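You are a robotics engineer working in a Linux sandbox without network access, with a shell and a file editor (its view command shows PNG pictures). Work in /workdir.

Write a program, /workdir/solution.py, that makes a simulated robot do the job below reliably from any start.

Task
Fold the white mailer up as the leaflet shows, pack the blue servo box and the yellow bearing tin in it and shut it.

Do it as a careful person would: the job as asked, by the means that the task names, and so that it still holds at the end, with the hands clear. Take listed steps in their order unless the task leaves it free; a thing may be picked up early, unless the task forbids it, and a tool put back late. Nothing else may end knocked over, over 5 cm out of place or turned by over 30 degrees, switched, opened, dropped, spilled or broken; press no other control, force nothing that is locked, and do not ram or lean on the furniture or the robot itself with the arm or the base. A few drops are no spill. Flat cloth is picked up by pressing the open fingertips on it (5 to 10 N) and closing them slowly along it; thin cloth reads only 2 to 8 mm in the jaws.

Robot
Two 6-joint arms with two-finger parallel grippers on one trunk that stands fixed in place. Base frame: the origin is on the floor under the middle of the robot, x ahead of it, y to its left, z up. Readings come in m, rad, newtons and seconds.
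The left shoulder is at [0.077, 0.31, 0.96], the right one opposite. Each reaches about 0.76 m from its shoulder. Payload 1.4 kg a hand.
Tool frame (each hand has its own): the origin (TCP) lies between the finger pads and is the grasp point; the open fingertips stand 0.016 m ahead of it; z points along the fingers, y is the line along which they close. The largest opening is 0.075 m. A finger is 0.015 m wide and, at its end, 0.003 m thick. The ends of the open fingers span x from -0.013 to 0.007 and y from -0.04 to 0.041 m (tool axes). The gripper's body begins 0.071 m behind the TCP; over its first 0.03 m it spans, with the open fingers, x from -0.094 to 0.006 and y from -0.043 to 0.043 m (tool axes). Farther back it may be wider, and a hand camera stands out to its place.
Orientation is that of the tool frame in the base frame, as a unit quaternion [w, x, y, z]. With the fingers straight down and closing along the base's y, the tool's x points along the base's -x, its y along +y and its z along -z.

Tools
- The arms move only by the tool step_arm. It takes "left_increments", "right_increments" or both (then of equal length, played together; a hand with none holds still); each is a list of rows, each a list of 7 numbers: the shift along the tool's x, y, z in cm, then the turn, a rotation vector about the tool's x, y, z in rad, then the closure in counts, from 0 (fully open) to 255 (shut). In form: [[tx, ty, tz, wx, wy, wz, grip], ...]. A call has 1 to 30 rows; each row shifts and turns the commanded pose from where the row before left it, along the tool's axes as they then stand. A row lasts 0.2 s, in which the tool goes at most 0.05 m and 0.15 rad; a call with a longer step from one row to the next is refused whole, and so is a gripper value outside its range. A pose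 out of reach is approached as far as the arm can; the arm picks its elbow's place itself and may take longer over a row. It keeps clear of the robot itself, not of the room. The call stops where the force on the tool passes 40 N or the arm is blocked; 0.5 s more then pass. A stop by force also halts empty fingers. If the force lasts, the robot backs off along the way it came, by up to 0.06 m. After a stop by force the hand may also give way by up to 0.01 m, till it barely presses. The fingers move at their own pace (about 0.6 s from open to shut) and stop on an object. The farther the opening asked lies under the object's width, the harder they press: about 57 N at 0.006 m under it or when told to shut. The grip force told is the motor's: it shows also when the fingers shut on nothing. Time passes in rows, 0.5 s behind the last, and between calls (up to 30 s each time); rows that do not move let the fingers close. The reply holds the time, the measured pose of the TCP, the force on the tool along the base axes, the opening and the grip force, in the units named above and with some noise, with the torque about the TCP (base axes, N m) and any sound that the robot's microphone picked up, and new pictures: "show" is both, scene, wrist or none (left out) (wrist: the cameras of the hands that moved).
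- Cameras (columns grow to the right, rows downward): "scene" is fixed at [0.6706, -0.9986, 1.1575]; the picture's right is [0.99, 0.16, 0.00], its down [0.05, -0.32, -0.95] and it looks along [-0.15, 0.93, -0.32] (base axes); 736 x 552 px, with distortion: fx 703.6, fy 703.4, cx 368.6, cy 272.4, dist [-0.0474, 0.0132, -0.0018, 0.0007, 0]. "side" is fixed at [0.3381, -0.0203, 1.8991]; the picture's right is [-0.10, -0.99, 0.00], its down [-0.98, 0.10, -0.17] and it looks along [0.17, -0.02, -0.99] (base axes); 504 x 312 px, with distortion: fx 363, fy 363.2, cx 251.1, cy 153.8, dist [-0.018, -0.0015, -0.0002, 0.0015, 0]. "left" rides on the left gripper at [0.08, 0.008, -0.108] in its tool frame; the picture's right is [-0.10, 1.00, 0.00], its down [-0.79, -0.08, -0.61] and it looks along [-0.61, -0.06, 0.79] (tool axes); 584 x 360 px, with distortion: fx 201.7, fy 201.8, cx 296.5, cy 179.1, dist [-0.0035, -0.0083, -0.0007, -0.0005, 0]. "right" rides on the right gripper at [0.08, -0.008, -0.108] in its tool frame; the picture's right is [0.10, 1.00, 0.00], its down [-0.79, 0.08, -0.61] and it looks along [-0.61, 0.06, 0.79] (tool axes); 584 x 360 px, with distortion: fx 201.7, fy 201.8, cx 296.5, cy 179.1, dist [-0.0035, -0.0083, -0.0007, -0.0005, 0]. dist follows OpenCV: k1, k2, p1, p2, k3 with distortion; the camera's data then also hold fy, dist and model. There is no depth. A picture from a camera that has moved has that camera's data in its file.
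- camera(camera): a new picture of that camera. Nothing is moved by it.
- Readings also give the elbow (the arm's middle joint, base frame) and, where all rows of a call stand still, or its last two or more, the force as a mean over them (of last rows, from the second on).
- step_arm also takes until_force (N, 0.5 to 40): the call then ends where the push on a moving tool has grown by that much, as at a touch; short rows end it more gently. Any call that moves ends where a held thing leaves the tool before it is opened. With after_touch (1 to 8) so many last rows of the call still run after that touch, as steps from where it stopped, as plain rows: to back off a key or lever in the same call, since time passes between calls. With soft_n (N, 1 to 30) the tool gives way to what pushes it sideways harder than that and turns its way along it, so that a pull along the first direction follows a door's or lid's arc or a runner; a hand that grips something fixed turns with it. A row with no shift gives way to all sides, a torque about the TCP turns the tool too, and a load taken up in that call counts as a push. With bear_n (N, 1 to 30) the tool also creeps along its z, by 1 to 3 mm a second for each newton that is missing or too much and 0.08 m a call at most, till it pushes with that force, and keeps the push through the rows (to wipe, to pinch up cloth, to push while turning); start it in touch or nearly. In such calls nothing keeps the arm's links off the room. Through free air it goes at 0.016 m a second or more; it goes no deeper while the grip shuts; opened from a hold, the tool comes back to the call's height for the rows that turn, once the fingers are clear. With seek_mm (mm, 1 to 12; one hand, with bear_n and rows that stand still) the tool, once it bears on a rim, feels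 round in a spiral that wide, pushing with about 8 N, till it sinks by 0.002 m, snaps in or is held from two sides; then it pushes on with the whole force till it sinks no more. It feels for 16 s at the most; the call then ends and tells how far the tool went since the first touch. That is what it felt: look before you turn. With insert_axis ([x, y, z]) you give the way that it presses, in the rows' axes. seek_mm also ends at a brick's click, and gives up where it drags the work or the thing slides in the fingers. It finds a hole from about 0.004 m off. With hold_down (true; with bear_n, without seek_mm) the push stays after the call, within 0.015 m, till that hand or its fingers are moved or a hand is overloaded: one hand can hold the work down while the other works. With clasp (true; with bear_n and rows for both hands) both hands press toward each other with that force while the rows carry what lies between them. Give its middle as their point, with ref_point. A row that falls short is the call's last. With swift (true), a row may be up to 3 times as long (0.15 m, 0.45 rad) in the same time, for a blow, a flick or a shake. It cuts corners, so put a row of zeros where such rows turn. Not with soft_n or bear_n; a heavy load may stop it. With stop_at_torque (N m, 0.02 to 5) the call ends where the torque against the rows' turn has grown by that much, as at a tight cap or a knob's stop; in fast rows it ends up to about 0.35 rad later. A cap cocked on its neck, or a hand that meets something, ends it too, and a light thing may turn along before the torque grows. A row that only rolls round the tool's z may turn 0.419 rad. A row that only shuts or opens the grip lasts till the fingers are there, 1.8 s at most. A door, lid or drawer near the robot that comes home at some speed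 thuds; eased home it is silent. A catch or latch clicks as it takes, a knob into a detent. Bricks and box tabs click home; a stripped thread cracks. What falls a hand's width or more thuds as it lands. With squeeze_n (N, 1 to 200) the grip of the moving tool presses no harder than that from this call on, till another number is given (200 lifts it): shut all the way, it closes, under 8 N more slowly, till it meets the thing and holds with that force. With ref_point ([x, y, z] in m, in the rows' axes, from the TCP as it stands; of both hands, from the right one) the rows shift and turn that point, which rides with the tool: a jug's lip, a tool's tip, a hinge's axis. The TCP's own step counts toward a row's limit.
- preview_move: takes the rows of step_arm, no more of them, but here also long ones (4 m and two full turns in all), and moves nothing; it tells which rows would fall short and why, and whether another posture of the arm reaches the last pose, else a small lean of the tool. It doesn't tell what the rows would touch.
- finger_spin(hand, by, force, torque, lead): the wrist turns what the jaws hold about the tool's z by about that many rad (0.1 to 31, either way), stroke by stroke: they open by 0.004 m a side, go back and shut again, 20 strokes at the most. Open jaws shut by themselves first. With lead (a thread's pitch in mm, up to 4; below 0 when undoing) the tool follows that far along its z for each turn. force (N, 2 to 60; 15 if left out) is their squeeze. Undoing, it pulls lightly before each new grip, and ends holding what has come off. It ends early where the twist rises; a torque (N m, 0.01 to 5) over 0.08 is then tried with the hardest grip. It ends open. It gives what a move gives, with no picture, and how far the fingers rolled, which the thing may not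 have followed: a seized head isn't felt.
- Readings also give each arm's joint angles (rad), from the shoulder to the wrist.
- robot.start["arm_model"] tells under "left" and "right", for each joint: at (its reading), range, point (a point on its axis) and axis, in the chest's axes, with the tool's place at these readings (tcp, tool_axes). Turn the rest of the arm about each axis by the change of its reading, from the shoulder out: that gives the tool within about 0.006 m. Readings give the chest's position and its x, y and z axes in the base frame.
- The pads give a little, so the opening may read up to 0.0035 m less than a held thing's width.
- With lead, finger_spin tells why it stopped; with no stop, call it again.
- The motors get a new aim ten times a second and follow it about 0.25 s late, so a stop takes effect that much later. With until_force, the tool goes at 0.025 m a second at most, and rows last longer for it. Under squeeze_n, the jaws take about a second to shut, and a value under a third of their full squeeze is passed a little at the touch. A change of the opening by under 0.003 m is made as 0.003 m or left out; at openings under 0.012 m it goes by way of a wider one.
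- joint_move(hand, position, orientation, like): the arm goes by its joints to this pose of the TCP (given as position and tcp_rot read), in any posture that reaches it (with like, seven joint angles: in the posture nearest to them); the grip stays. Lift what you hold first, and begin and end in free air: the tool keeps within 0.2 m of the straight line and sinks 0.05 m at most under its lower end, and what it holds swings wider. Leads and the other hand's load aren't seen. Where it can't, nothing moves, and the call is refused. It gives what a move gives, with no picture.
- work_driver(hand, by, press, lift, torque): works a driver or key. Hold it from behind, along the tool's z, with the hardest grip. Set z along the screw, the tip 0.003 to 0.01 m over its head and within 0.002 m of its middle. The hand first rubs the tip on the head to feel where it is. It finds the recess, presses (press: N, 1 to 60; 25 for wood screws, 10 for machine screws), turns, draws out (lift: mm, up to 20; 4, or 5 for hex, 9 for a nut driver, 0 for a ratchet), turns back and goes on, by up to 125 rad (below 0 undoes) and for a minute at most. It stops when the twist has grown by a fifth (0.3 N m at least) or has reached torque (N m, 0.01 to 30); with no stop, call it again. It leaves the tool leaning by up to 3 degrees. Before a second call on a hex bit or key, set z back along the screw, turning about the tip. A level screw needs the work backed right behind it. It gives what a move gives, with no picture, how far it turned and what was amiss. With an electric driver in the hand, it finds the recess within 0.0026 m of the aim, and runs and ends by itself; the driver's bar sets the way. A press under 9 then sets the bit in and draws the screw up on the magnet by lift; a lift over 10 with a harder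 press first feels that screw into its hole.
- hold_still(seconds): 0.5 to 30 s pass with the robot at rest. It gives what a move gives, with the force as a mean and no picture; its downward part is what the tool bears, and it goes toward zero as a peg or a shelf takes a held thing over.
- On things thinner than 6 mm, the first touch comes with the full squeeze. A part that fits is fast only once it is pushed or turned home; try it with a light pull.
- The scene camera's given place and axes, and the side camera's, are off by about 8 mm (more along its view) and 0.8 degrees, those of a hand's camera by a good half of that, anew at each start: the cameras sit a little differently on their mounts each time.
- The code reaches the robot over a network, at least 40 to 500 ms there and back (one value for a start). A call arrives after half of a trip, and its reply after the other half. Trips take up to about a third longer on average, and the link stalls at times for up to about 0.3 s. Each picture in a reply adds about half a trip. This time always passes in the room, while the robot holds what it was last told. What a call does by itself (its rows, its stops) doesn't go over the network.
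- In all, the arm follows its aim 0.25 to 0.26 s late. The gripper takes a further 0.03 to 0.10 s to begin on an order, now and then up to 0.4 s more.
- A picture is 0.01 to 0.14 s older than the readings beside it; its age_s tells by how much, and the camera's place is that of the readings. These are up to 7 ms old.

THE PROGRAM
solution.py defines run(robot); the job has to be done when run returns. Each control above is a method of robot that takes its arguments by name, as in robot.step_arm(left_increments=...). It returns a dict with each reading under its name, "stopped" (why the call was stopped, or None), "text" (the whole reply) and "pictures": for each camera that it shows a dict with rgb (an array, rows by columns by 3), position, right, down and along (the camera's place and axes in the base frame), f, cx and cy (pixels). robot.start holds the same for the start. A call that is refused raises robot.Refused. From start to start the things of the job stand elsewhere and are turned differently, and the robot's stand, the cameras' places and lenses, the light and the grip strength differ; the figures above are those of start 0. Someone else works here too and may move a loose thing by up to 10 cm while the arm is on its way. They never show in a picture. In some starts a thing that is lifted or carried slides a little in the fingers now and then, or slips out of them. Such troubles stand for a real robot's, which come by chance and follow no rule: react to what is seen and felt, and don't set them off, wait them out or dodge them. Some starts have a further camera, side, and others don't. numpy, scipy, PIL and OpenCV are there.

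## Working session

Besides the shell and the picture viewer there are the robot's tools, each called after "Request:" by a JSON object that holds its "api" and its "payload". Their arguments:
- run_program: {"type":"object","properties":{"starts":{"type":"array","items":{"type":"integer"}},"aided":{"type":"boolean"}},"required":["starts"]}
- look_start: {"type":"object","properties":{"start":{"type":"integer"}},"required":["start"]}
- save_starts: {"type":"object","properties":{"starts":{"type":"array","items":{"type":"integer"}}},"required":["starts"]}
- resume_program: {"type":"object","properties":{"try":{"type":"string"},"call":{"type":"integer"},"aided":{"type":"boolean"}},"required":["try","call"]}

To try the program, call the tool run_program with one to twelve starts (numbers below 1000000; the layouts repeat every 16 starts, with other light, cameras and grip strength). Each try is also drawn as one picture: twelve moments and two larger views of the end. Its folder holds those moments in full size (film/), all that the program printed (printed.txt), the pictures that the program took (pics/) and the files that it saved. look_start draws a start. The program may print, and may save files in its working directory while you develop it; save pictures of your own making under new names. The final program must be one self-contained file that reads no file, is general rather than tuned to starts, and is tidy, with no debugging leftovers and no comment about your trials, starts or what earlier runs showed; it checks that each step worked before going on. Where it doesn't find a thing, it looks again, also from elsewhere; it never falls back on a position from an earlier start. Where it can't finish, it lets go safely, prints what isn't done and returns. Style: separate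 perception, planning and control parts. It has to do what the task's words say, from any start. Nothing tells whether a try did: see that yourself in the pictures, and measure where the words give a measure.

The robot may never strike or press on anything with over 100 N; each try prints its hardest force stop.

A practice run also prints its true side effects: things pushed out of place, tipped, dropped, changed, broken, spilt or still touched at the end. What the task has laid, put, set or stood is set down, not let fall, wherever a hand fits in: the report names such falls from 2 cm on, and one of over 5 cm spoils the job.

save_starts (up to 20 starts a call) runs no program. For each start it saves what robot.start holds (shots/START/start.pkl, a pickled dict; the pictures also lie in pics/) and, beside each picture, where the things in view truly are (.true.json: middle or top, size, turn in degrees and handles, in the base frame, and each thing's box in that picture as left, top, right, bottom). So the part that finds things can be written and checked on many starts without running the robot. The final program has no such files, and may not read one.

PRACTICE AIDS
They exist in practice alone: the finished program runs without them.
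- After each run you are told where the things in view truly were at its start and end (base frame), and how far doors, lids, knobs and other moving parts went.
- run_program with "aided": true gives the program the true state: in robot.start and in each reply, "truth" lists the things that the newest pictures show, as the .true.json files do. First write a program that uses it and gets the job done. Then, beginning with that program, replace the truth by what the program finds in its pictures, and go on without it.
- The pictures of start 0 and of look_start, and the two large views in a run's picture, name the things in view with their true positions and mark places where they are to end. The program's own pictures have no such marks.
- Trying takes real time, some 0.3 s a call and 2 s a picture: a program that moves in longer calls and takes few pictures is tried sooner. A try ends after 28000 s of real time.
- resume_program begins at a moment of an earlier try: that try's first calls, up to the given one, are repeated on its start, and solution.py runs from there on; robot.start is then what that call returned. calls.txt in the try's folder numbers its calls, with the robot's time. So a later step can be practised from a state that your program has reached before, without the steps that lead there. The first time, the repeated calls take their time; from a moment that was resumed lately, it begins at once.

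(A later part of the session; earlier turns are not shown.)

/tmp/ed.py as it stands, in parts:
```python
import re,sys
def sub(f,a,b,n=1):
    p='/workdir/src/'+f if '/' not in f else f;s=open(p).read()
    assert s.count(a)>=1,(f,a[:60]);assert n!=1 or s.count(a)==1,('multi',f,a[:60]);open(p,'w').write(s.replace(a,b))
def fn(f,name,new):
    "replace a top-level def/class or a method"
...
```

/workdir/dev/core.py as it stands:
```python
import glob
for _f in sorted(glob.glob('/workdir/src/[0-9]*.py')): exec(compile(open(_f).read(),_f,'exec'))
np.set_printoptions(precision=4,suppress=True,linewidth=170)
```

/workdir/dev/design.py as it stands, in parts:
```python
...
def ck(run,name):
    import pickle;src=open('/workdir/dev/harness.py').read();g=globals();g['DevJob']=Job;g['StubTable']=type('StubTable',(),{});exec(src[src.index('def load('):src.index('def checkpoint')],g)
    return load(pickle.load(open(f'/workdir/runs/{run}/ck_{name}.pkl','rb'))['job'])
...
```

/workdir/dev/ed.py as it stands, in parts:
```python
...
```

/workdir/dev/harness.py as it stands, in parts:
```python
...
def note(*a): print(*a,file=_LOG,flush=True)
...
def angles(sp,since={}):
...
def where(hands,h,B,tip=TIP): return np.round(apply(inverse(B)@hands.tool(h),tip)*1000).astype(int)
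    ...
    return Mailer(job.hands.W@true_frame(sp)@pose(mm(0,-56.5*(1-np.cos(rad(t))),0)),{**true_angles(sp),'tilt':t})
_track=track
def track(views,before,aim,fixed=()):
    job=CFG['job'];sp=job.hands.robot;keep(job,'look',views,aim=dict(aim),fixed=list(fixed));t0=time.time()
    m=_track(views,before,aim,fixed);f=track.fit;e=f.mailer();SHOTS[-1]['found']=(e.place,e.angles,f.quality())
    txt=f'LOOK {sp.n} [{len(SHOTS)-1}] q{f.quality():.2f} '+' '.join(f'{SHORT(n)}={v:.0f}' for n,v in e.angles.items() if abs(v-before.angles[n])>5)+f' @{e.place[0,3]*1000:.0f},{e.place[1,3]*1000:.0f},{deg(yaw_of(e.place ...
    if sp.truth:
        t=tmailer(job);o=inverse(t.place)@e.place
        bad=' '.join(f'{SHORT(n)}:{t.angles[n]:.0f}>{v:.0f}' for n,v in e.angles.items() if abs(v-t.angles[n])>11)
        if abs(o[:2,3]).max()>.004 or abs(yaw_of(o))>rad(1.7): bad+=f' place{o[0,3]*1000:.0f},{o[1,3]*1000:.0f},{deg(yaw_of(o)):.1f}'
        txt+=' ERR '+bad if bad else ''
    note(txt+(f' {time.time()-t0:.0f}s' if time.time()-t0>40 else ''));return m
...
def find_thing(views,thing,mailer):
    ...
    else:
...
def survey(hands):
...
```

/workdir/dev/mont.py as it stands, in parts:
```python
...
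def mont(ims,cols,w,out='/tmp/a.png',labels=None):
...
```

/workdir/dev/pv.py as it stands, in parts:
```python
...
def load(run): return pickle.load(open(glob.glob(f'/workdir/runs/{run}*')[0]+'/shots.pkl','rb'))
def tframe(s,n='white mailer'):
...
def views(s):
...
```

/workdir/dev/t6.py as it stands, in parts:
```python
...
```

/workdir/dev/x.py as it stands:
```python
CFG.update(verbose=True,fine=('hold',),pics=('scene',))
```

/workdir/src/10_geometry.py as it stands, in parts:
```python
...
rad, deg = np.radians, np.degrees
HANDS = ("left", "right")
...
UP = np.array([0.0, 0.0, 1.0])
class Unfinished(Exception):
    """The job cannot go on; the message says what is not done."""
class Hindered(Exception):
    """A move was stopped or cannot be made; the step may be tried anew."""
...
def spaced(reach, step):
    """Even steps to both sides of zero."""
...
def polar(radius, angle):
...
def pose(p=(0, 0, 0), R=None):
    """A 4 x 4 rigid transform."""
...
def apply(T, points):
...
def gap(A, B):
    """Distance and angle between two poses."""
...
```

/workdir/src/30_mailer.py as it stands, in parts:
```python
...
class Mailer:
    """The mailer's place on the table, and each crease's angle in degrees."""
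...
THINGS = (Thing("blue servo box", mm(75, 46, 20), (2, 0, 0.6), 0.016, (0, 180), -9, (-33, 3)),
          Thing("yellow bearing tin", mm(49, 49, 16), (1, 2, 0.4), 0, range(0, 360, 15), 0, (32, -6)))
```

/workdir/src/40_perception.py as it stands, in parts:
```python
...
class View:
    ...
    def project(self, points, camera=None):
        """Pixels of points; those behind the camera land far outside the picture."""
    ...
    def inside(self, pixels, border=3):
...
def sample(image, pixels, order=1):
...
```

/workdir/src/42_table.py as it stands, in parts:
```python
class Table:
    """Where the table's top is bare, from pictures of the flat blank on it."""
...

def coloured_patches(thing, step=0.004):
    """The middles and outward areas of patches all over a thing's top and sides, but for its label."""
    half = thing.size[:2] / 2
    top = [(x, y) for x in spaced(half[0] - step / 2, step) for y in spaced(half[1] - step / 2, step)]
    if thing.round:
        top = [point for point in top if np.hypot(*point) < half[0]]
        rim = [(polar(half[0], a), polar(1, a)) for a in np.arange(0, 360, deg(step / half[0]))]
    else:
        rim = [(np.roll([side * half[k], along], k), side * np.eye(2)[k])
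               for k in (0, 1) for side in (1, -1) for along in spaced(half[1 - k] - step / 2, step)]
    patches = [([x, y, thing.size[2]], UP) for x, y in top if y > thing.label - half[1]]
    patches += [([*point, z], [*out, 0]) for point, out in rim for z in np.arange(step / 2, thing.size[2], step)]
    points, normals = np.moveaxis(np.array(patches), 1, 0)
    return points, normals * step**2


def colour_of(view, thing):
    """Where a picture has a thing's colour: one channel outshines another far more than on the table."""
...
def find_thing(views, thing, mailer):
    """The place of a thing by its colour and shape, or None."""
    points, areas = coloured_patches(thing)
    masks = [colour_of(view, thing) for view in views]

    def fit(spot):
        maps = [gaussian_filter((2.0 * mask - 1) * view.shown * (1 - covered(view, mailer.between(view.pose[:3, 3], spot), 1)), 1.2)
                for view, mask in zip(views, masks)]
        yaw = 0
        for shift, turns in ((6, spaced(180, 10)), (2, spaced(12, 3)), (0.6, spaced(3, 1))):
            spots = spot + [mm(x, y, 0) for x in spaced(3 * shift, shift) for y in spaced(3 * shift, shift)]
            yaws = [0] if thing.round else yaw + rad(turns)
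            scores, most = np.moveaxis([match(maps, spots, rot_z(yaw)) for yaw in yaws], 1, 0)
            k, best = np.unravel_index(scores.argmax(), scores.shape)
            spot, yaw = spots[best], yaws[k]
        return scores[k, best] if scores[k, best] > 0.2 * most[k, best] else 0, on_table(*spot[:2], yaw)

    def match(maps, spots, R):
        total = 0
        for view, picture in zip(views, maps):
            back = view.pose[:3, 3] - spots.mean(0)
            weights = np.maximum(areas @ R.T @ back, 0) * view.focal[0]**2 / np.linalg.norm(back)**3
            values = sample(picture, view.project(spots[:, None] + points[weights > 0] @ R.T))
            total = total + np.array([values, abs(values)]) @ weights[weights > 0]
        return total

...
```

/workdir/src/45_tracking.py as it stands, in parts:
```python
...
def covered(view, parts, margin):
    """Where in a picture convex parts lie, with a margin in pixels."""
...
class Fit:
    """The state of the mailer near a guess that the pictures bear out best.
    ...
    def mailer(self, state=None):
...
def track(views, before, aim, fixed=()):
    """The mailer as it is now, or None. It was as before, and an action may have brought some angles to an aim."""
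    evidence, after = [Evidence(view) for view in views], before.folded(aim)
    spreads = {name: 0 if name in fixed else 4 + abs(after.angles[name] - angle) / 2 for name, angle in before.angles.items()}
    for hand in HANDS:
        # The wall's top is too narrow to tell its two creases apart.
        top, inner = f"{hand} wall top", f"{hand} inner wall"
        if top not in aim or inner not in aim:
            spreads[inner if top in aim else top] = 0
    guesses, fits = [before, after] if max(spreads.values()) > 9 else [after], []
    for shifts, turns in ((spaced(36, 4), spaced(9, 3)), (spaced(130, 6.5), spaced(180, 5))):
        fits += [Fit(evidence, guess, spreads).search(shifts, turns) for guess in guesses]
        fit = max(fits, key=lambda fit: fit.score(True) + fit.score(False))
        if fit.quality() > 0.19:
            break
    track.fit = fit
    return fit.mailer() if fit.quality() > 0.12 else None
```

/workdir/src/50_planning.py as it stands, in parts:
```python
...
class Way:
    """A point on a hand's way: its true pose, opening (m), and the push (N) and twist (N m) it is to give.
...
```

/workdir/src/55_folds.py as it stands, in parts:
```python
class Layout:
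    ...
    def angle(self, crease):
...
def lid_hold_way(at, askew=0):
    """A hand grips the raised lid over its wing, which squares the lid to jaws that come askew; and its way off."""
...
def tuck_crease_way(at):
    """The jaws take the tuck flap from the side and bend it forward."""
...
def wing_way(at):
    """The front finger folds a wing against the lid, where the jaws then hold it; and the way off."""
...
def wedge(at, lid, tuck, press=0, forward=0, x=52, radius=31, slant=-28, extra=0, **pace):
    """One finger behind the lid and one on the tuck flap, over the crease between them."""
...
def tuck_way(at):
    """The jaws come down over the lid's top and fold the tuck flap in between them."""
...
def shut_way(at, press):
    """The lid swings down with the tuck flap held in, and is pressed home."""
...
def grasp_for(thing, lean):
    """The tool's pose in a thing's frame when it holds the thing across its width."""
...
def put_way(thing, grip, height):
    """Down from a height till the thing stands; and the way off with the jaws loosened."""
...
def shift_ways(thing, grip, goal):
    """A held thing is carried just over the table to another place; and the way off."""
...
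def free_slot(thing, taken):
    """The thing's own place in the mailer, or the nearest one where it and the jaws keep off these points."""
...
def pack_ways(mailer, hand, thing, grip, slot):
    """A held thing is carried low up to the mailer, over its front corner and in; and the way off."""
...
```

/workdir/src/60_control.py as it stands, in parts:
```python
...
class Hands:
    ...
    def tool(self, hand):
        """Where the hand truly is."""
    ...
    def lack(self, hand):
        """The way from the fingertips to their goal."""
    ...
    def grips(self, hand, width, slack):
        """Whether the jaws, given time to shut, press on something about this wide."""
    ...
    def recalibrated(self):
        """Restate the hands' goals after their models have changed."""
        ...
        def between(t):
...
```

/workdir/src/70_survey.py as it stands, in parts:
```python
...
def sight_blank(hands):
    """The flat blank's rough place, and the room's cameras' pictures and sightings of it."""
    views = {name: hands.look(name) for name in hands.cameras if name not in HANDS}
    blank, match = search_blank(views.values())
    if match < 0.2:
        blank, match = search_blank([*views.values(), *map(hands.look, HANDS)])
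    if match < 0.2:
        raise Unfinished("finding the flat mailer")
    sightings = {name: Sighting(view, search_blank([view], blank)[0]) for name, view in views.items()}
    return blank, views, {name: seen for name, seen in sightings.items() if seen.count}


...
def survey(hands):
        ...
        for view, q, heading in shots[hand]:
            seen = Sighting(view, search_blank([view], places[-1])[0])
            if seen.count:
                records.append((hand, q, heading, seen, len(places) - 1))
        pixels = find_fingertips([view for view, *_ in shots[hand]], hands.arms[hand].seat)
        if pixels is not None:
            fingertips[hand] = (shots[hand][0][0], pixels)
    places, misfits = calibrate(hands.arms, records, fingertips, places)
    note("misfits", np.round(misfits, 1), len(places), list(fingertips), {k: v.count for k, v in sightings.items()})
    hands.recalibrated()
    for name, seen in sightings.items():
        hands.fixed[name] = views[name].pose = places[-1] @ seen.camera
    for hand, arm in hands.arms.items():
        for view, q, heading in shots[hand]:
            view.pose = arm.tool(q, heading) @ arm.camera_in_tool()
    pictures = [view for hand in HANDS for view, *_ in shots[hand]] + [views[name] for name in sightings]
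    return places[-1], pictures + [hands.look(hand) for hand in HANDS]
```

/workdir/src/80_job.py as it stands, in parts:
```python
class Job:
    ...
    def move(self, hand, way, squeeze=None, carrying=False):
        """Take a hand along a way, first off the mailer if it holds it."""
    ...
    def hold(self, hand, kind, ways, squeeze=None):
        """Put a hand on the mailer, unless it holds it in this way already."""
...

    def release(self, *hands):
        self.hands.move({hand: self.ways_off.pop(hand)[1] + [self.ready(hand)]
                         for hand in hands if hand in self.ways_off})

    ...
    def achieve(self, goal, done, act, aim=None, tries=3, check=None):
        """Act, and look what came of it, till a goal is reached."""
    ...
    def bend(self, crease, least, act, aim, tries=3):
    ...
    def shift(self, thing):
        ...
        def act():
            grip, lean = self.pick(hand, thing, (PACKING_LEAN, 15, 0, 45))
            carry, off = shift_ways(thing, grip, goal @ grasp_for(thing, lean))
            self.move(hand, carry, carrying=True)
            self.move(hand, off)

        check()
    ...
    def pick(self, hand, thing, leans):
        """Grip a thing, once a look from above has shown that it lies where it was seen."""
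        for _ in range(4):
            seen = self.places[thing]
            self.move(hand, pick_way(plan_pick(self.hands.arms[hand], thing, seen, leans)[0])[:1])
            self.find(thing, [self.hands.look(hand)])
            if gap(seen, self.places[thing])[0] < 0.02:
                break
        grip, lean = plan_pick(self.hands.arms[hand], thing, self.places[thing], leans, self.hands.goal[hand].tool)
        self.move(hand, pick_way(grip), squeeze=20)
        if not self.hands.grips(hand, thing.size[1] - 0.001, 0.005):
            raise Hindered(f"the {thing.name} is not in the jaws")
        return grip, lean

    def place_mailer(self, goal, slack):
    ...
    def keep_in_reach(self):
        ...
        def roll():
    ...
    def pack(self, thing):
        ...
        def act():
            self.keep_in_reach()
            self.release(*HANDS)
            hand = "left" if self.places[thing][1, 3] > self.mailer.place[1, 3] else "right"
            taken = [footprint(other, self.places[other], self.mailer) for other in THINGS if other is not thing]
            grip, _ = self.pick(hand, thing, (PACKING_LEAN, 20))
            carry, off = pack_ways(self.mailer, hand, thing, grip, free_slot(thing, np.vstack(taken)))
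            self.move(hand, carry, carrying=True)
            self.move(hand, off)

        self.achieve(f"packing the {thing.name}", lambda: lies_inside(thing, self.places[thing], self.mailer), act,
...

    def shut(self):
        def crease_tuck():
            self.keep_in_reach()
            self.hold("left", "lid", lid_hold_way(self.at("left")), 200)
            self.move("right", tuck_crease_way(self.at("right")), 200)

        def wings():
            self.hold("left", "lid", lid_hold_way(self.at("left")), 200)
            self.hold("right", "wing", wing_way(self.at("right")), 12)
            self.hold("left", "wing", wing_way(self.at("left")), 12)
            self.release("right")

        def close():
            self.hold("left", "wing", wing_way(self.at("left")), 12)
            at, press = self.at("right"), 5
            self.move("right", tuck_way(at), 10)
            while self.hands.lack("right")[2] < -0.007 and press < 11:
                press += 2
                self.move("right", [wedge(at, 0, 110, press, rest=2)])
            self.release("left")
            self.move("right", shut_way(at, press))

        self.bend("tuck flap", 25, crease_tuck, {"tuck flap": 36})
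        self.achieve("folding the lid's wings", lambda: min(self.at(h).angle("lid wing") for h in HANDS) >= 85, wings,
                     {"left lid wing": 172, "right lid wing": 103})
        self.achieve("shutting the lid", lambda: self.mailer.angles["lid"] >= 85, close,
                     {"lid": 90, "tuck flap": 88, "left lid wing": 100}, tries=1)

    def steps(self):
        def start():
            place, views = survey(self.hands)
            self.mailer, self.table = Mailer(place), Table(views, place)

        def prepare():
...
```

```bash
cd /workdir/dev; cat > t7.py <<'E'
from pv import *
import sys
ims=[]
for run,i in eval(sys.argv[1]):
    s=load(run)[i];th=[t for t in THINGS if t.name==s['thing']][0];t=tframe(s,th.name);V=views(s);e=find_thing(list(V.values()),th,Mailer(*s['prior']))
    for n,v in V.items():
        c=v.project(t[:3,3]);r=50
        if not v.inside(c,-20): continue
        k=200/2/r;M=np.array([[k,0,-(c[0]-r)*k],[0,k,-(c[1]-r)*k]]);a=cv2.warpAffine(v.rgb,M,(200,200))
        for T,col in((t,(0,255,0)),(e,(255,0,0))):
            if T is None: continue
            q=v.project(apply(T,np.array([(-.5,-.5,1),(.5,-.5,1),(.5,.5,1),(-.5,.5,1)])*th.size))@M[:,:2].T+M[:,2];cv2.polylines(a,[q.round().astype(np.int32)],False,col,1)
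        ims.append(a)
mont(ims[:24],8,200)
E
python3 t7.py "[('110_start14',2),('110_start14',3),('110_start16',2),('110_start16',3),('110_start16',27),('110_start16',29),('110_start16',30)]"; grep "world" ../runs/110*/log.txt
```

```text
../runs/110_start13/log.txt:world shift [-4.9  3.6] 0.6
../runs/110_start14/log.txt:world shift [  2.2 -20. ] -2.9
../runs/110_start15/log.txt:world shift [0.1 3.5] 0.2
../runs/110_start16/log.txt:world shift [-4.4 -9.7] -0.7
```

View /tmp/a.png

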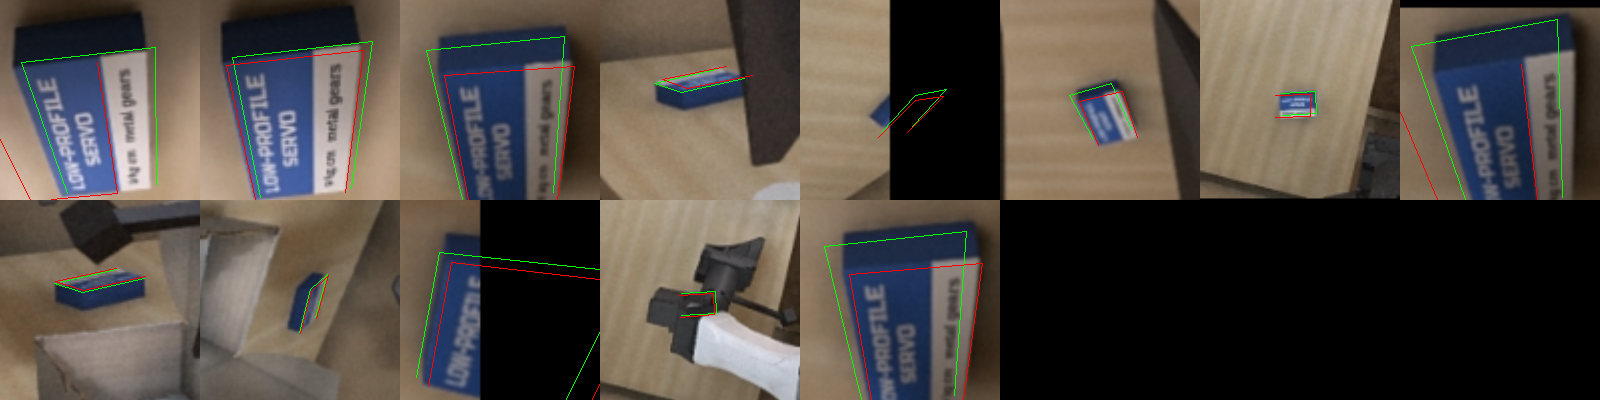

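```bash
cd /workdir/dev; python3 - <<'E'
from ed import *
fn('42_table.py','coloured_patches','''def surface_patches(thing, step=0.004):
    """The middles and outward areas of patches all over a thing's top and sides, and which are on its label."""
    half = thing.size[:2] / 2
    top = [(x, y) for x in spaced(half[0] - step / 2, step) for y in spaced(half[1] - step / 2, step)]
    if thing.round:
        top = [point for point in top if np.hypot(*point) < half[0]]
        rim = [(polar(half[0], a), polar(1, a)) for a in np.arange(0, 360, deg(step / half[0]))]
    else:
        rim = [(np.roll([side * half[k], along], k), side * np.eye(2)[k])
               for k in (0, 1) for side in (1, -1) for along in spaced(half[1 - k] - step / 2, step)]
    patches = [([x, y, thing.size[2]], UP) for x, y in top]
    patches += [([*point, z], [*out, 0]) for point, out in rim for z in np.arange(step / 2, thing.size[2], step)]
    points, normals = np.moveaxis(np.array(patches), 1, 0)
    return points, normals * step**2, (normals[:, 2] > 0) & (points[:, 1] < thing.label - half[1])
''')
sub('42_table.py','''    points, areas = coloured_patches(thing)
    masks = [colour_of(view, thing) for view in views]
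''','''    points, areas, on_label = surface_patches(thing)
    masks = [colour_of(view, thing) for view in views]
    whites = [(view.paleness > np.median(view.paleness[view.shown > 0]) + 0.12) * (1.0 - mask) for view, mask in zip(views, masks)]
''')
sub('42_table.py','''        maps = [gaussian_filter((2.0 * mask - 1) * view.shown * (1 - covered(view, mailer.between(view.pose[:3, 3], spot), 1)), 1.2)
                for view, mask in zip(views, masks)]
''','''        clear = [view.shown * (1.0 - covered(view, mailer.between(view.pose[:3, 3], spot), 1)) for view in views]
        maps = [[gaussian_filter(evidence * seen, 1.2) for evidence in (2.0 * mask - 1, 0.8 * white - 0.4)]
                for mask, white, seen in zip(masks, whites, clear)]
''')
sub('42_table.py','''        for view, picture in zip(views, maps):''','''        for view, (coloured, white) in zip(views, maps):''')
sub('42_table.py','''            values = sample(picture, view.project(spots[:, None] + points[weights > 0] @ R.T))
''','''            pixels = view.project(spots[:, None] + points[weights > 0] @ R.T)
            values = np.where(on_label[weights > 0], sample(white, pixels), sample(coloured, pixels))
''')
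E
python3 t6.py 110_start13 110_start14 110_start15 110_start16 108_start22 108_start23 108_start25 108_start26 108_start28 103_start19 103_start20 102_start21 102_start18
```

```text
110_start13 1b3:2/-5 2b1:6/0 3b3:5/-1 . . . 3s
110_start14 . . . . . . . . . 30b1:6/-1 32b4:5/3 . . 36y4:6/0 7s
110_start15 . 2b1:5/-1 . . 4s
110_start16 1b3:8/2 2b1:10/-0 3b3:16/-2 . . . 27b1:12/-1 29b3:6/1 30b1:11/-1 32b4:6/6 . 35y3:18/0 36y4:5/0 8s
108_start22 . 2b1:7/-1 3b3:10/-0 . 5y1:9/0 . 33b3:NONE 34b1:9/-1 36b4:6/1 . 38y1:9/0 40y4:NONE 6s
108_start23 1b3:9/-4 2b1:7/-0 3b3:10/-0 . . . 31b3:NONE 32b1:7/-1 34b4:7/-0 35y3:5/0 36y1:6/0 38y4:5/0 39y1:7/0 . 6s
108_start25 . . 3b3:5/-1 . 5y1:5/0 . . 29b1:5/-2 31b3:11/-2 . . . 6s
108_start26 1b3:1/-5 . 3b3:6/0 4y4:4/0 28b4:4/7 . 31b3:8/3 32y4:5/0 . . 7s
108_start28 . . . . . . . 28b1:5/-1 30b4:7/1 . 32y1:5/0 34y4:NONE 7s
103_start19 1b3:4/179 2b1:5/0 3b3:6/-2 . . . 2s
103_start20 . . 3b3:6/-3 . . . 29b3:14/-16 30b1:5/-2 32b4:7/-1 33y3:NONE 34y1:6/0 . 8s
102_start21 1b3:5/1 2b1:7/1 3b3:2/4 4b1:6/1 . . 7y1:6/0 . 33b3:5/-180 34b1:6/0 36b4:6/-2 . 38y1:7/0 . 9s
102_start18 . . . 4y4:5/0 5y1:5/0 6y4:4/0 27b3:NONE . 30b4:NONE . 33b3:5/-2 34y4:4/0 35y1:11/0 . 9s
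```

```bash
cd /workdir/dev; python3 - <<'E'
from ed import *
sub('80_job.py','''    def release(self, *hands):''','''    def relieve(self, hand):
        """Let a hand that holds the mailer stay where it has got to, so that it does not strain against the other."""
        lack, (kind, off) = self.hands.lack(hand) * [1, 1, 0], self.ways_off[hand]
        if np.linalg.norm(lack) > 0.008:
            for way in off:
                way.tool = pose(-lack) @ way.tool
            self.hands.move({hand: Way(pose(-0.7 * lack) @ self.hands.goal[hand].tool, step=0.006)})

    def release(self, *hands):''')
sub('80_job.py','''            carry, off = shift_ways(thing, grip, goal @ grasp_for(thing, lean))
            self.move(hand, carry, carrying=True)
            self.move(hand, off)
''','''            self.carry(hand, thing, grip, *shift_ways(thing, grip, goal @ grasp_for(thing, lean)))
''')
sub('80_job.py','''            carry, off = pack_ways(self.mailer, hand, thing, grip, free_slot(thing, np.vstack(taken)))
            self.move(hand, carry, carrying=True)
            self.move(hand, off)
''','''            self.carry(hand, thing, grip, *pack_ways(self.mailer, hand, thing, grip, free_slot(thing, np.vstack(taken))))
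''')
sub('80_job.py','''        if not self.hands.grips(hand, thing.size[1] - 0.001, 0.005):
            raise Hindered(f"the {thing.name} is not in the jaws")
        return grip, lean
''','''        if not self.holds(hand, thing):
            raise Hindered(f"the {thing.name} is not in the jaws")
        return grip, lean

    def holds(self, hand, thing):
        return self.hands.grips(hand, thing.size[1] - 0.001, 0.005)

    def carry(self, hand, thing, grip, way, off):
        """Take a gripped thing along a way and let it go; if that fails, set it down where it came from."""
        try:
            self.move(hand, way, carrying=True)
        except Hindered:
            if self.holds(hand, thing):
                reached = np.argmin([gap(point.tool, self.hands.tool(hand))[0] for point in way])
                down, off = put_way(thing, grip, 15)
                self.move(hand, way[:reached][::-1] + down, carrying=True)
                self.move(hand, off)
            raise
        self.move(hand, off)
''')
fn('80_job.py','shut','''    def shut(self):
        """Crease the tuck flap, fold the wings and lead all three into the box with the lid."""
        def crease_tuck():
            self.keep_in_reach()
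            self.hold("left", "lid", lid_hold_way(self.at("left")), 200)
            self.move("right", tuck_crease_way(self.at("right")), 200)

        def wings():
            self.hold("left", "lid", lid_hold_way(self.at("left")), 200)
            self.hold("right", "wing", wing_way(self.at("right")), 12)
            self.hold("left", "wing", wing_way(self.at("left")), 12)
            for hand in HANDS:
                self.relieve(hand)
            self.release("right")

        def close():
            self.hold("left", "wing", wing_way(self.at("left")), 12)
            at, press = self.at("right"), 5
            self.move("right", tuck_way(at), 10)
            while self.hands.lack("right")[2] < -0.007 and press < 11:
                press += 2
                self.move("right", [wedge(at, 0, 110, press, rest=2)])
            self.release("left")
            self.move("right", shut_way(at, press))

        self.bend("tuck flap", 25, crease_tuck, {"tuck flap": 36})
        self.achieve("folding the lid's wings", lambda: min(self.at(h).angle("lid wing") for h in HANDS) >= 85, wings,
                     {"left lid wing": 172, "right lid wing": 103})
        self.achieve("shutting the lid", lambda: self.mailer.angles["lid"] >= 85, close,
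                     {"lid": 90, "tuck flap": 88, "left lid wing": 100}, tries=1)
''')
sub('80_job.py','''        def start():
            place, views = survey(self.hands)
            self.mailer, self.table = Mailer(place), Table(views, place)
''','''        def calibrate_on_blank():
            place, views = survey(self.hands)
            self.mailer, self.table = Mailer(place), Table(views, place)

        def start():
            self.achieve("finding the flat mailer", lambda: self.mailer, calibrate_on_blank, check=self.hands.pause)
''')
sub('70_survey.py','''    note("misfits", np.round(misfits, 1), len(places), list(fingertips), {k: v.count for k, v in sightings.items()})
    hands.recalibrated()
''','''    hands.recalibrated()
    for hand in HANDS:
        if sum(record[0] == hand and misfit < 7 for record, misfit in zip(records, misfits)) < 4:
            raise Hindered(f"the {hand} hand's pictures of it disagree")
''')
sub('70_survey.py','raise Unfinished("finding the flat mailer")','raise Hindered("no camera shows it")')
sub('45_tracking.py','    track.fit = fit\n','')
s=open('harness.py').read()
s=s.replace("m=_track(views,before,aim,fixed);f=track.fit;","m=_track(views,before,aim,fixed);f=CFG['fit'];")
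s=s.replace("_track=track\n","_track=track;_q=Fit.quality\ndef _q2(s): CFG['fit']=s;return _q(s)\nFit.quality=_q2\n")
open('harness.py','w').write(s)
E
echo "CFG.update(verbose=True)" > x.py; ./mk dev/x.py
```

```text
(no output)
```

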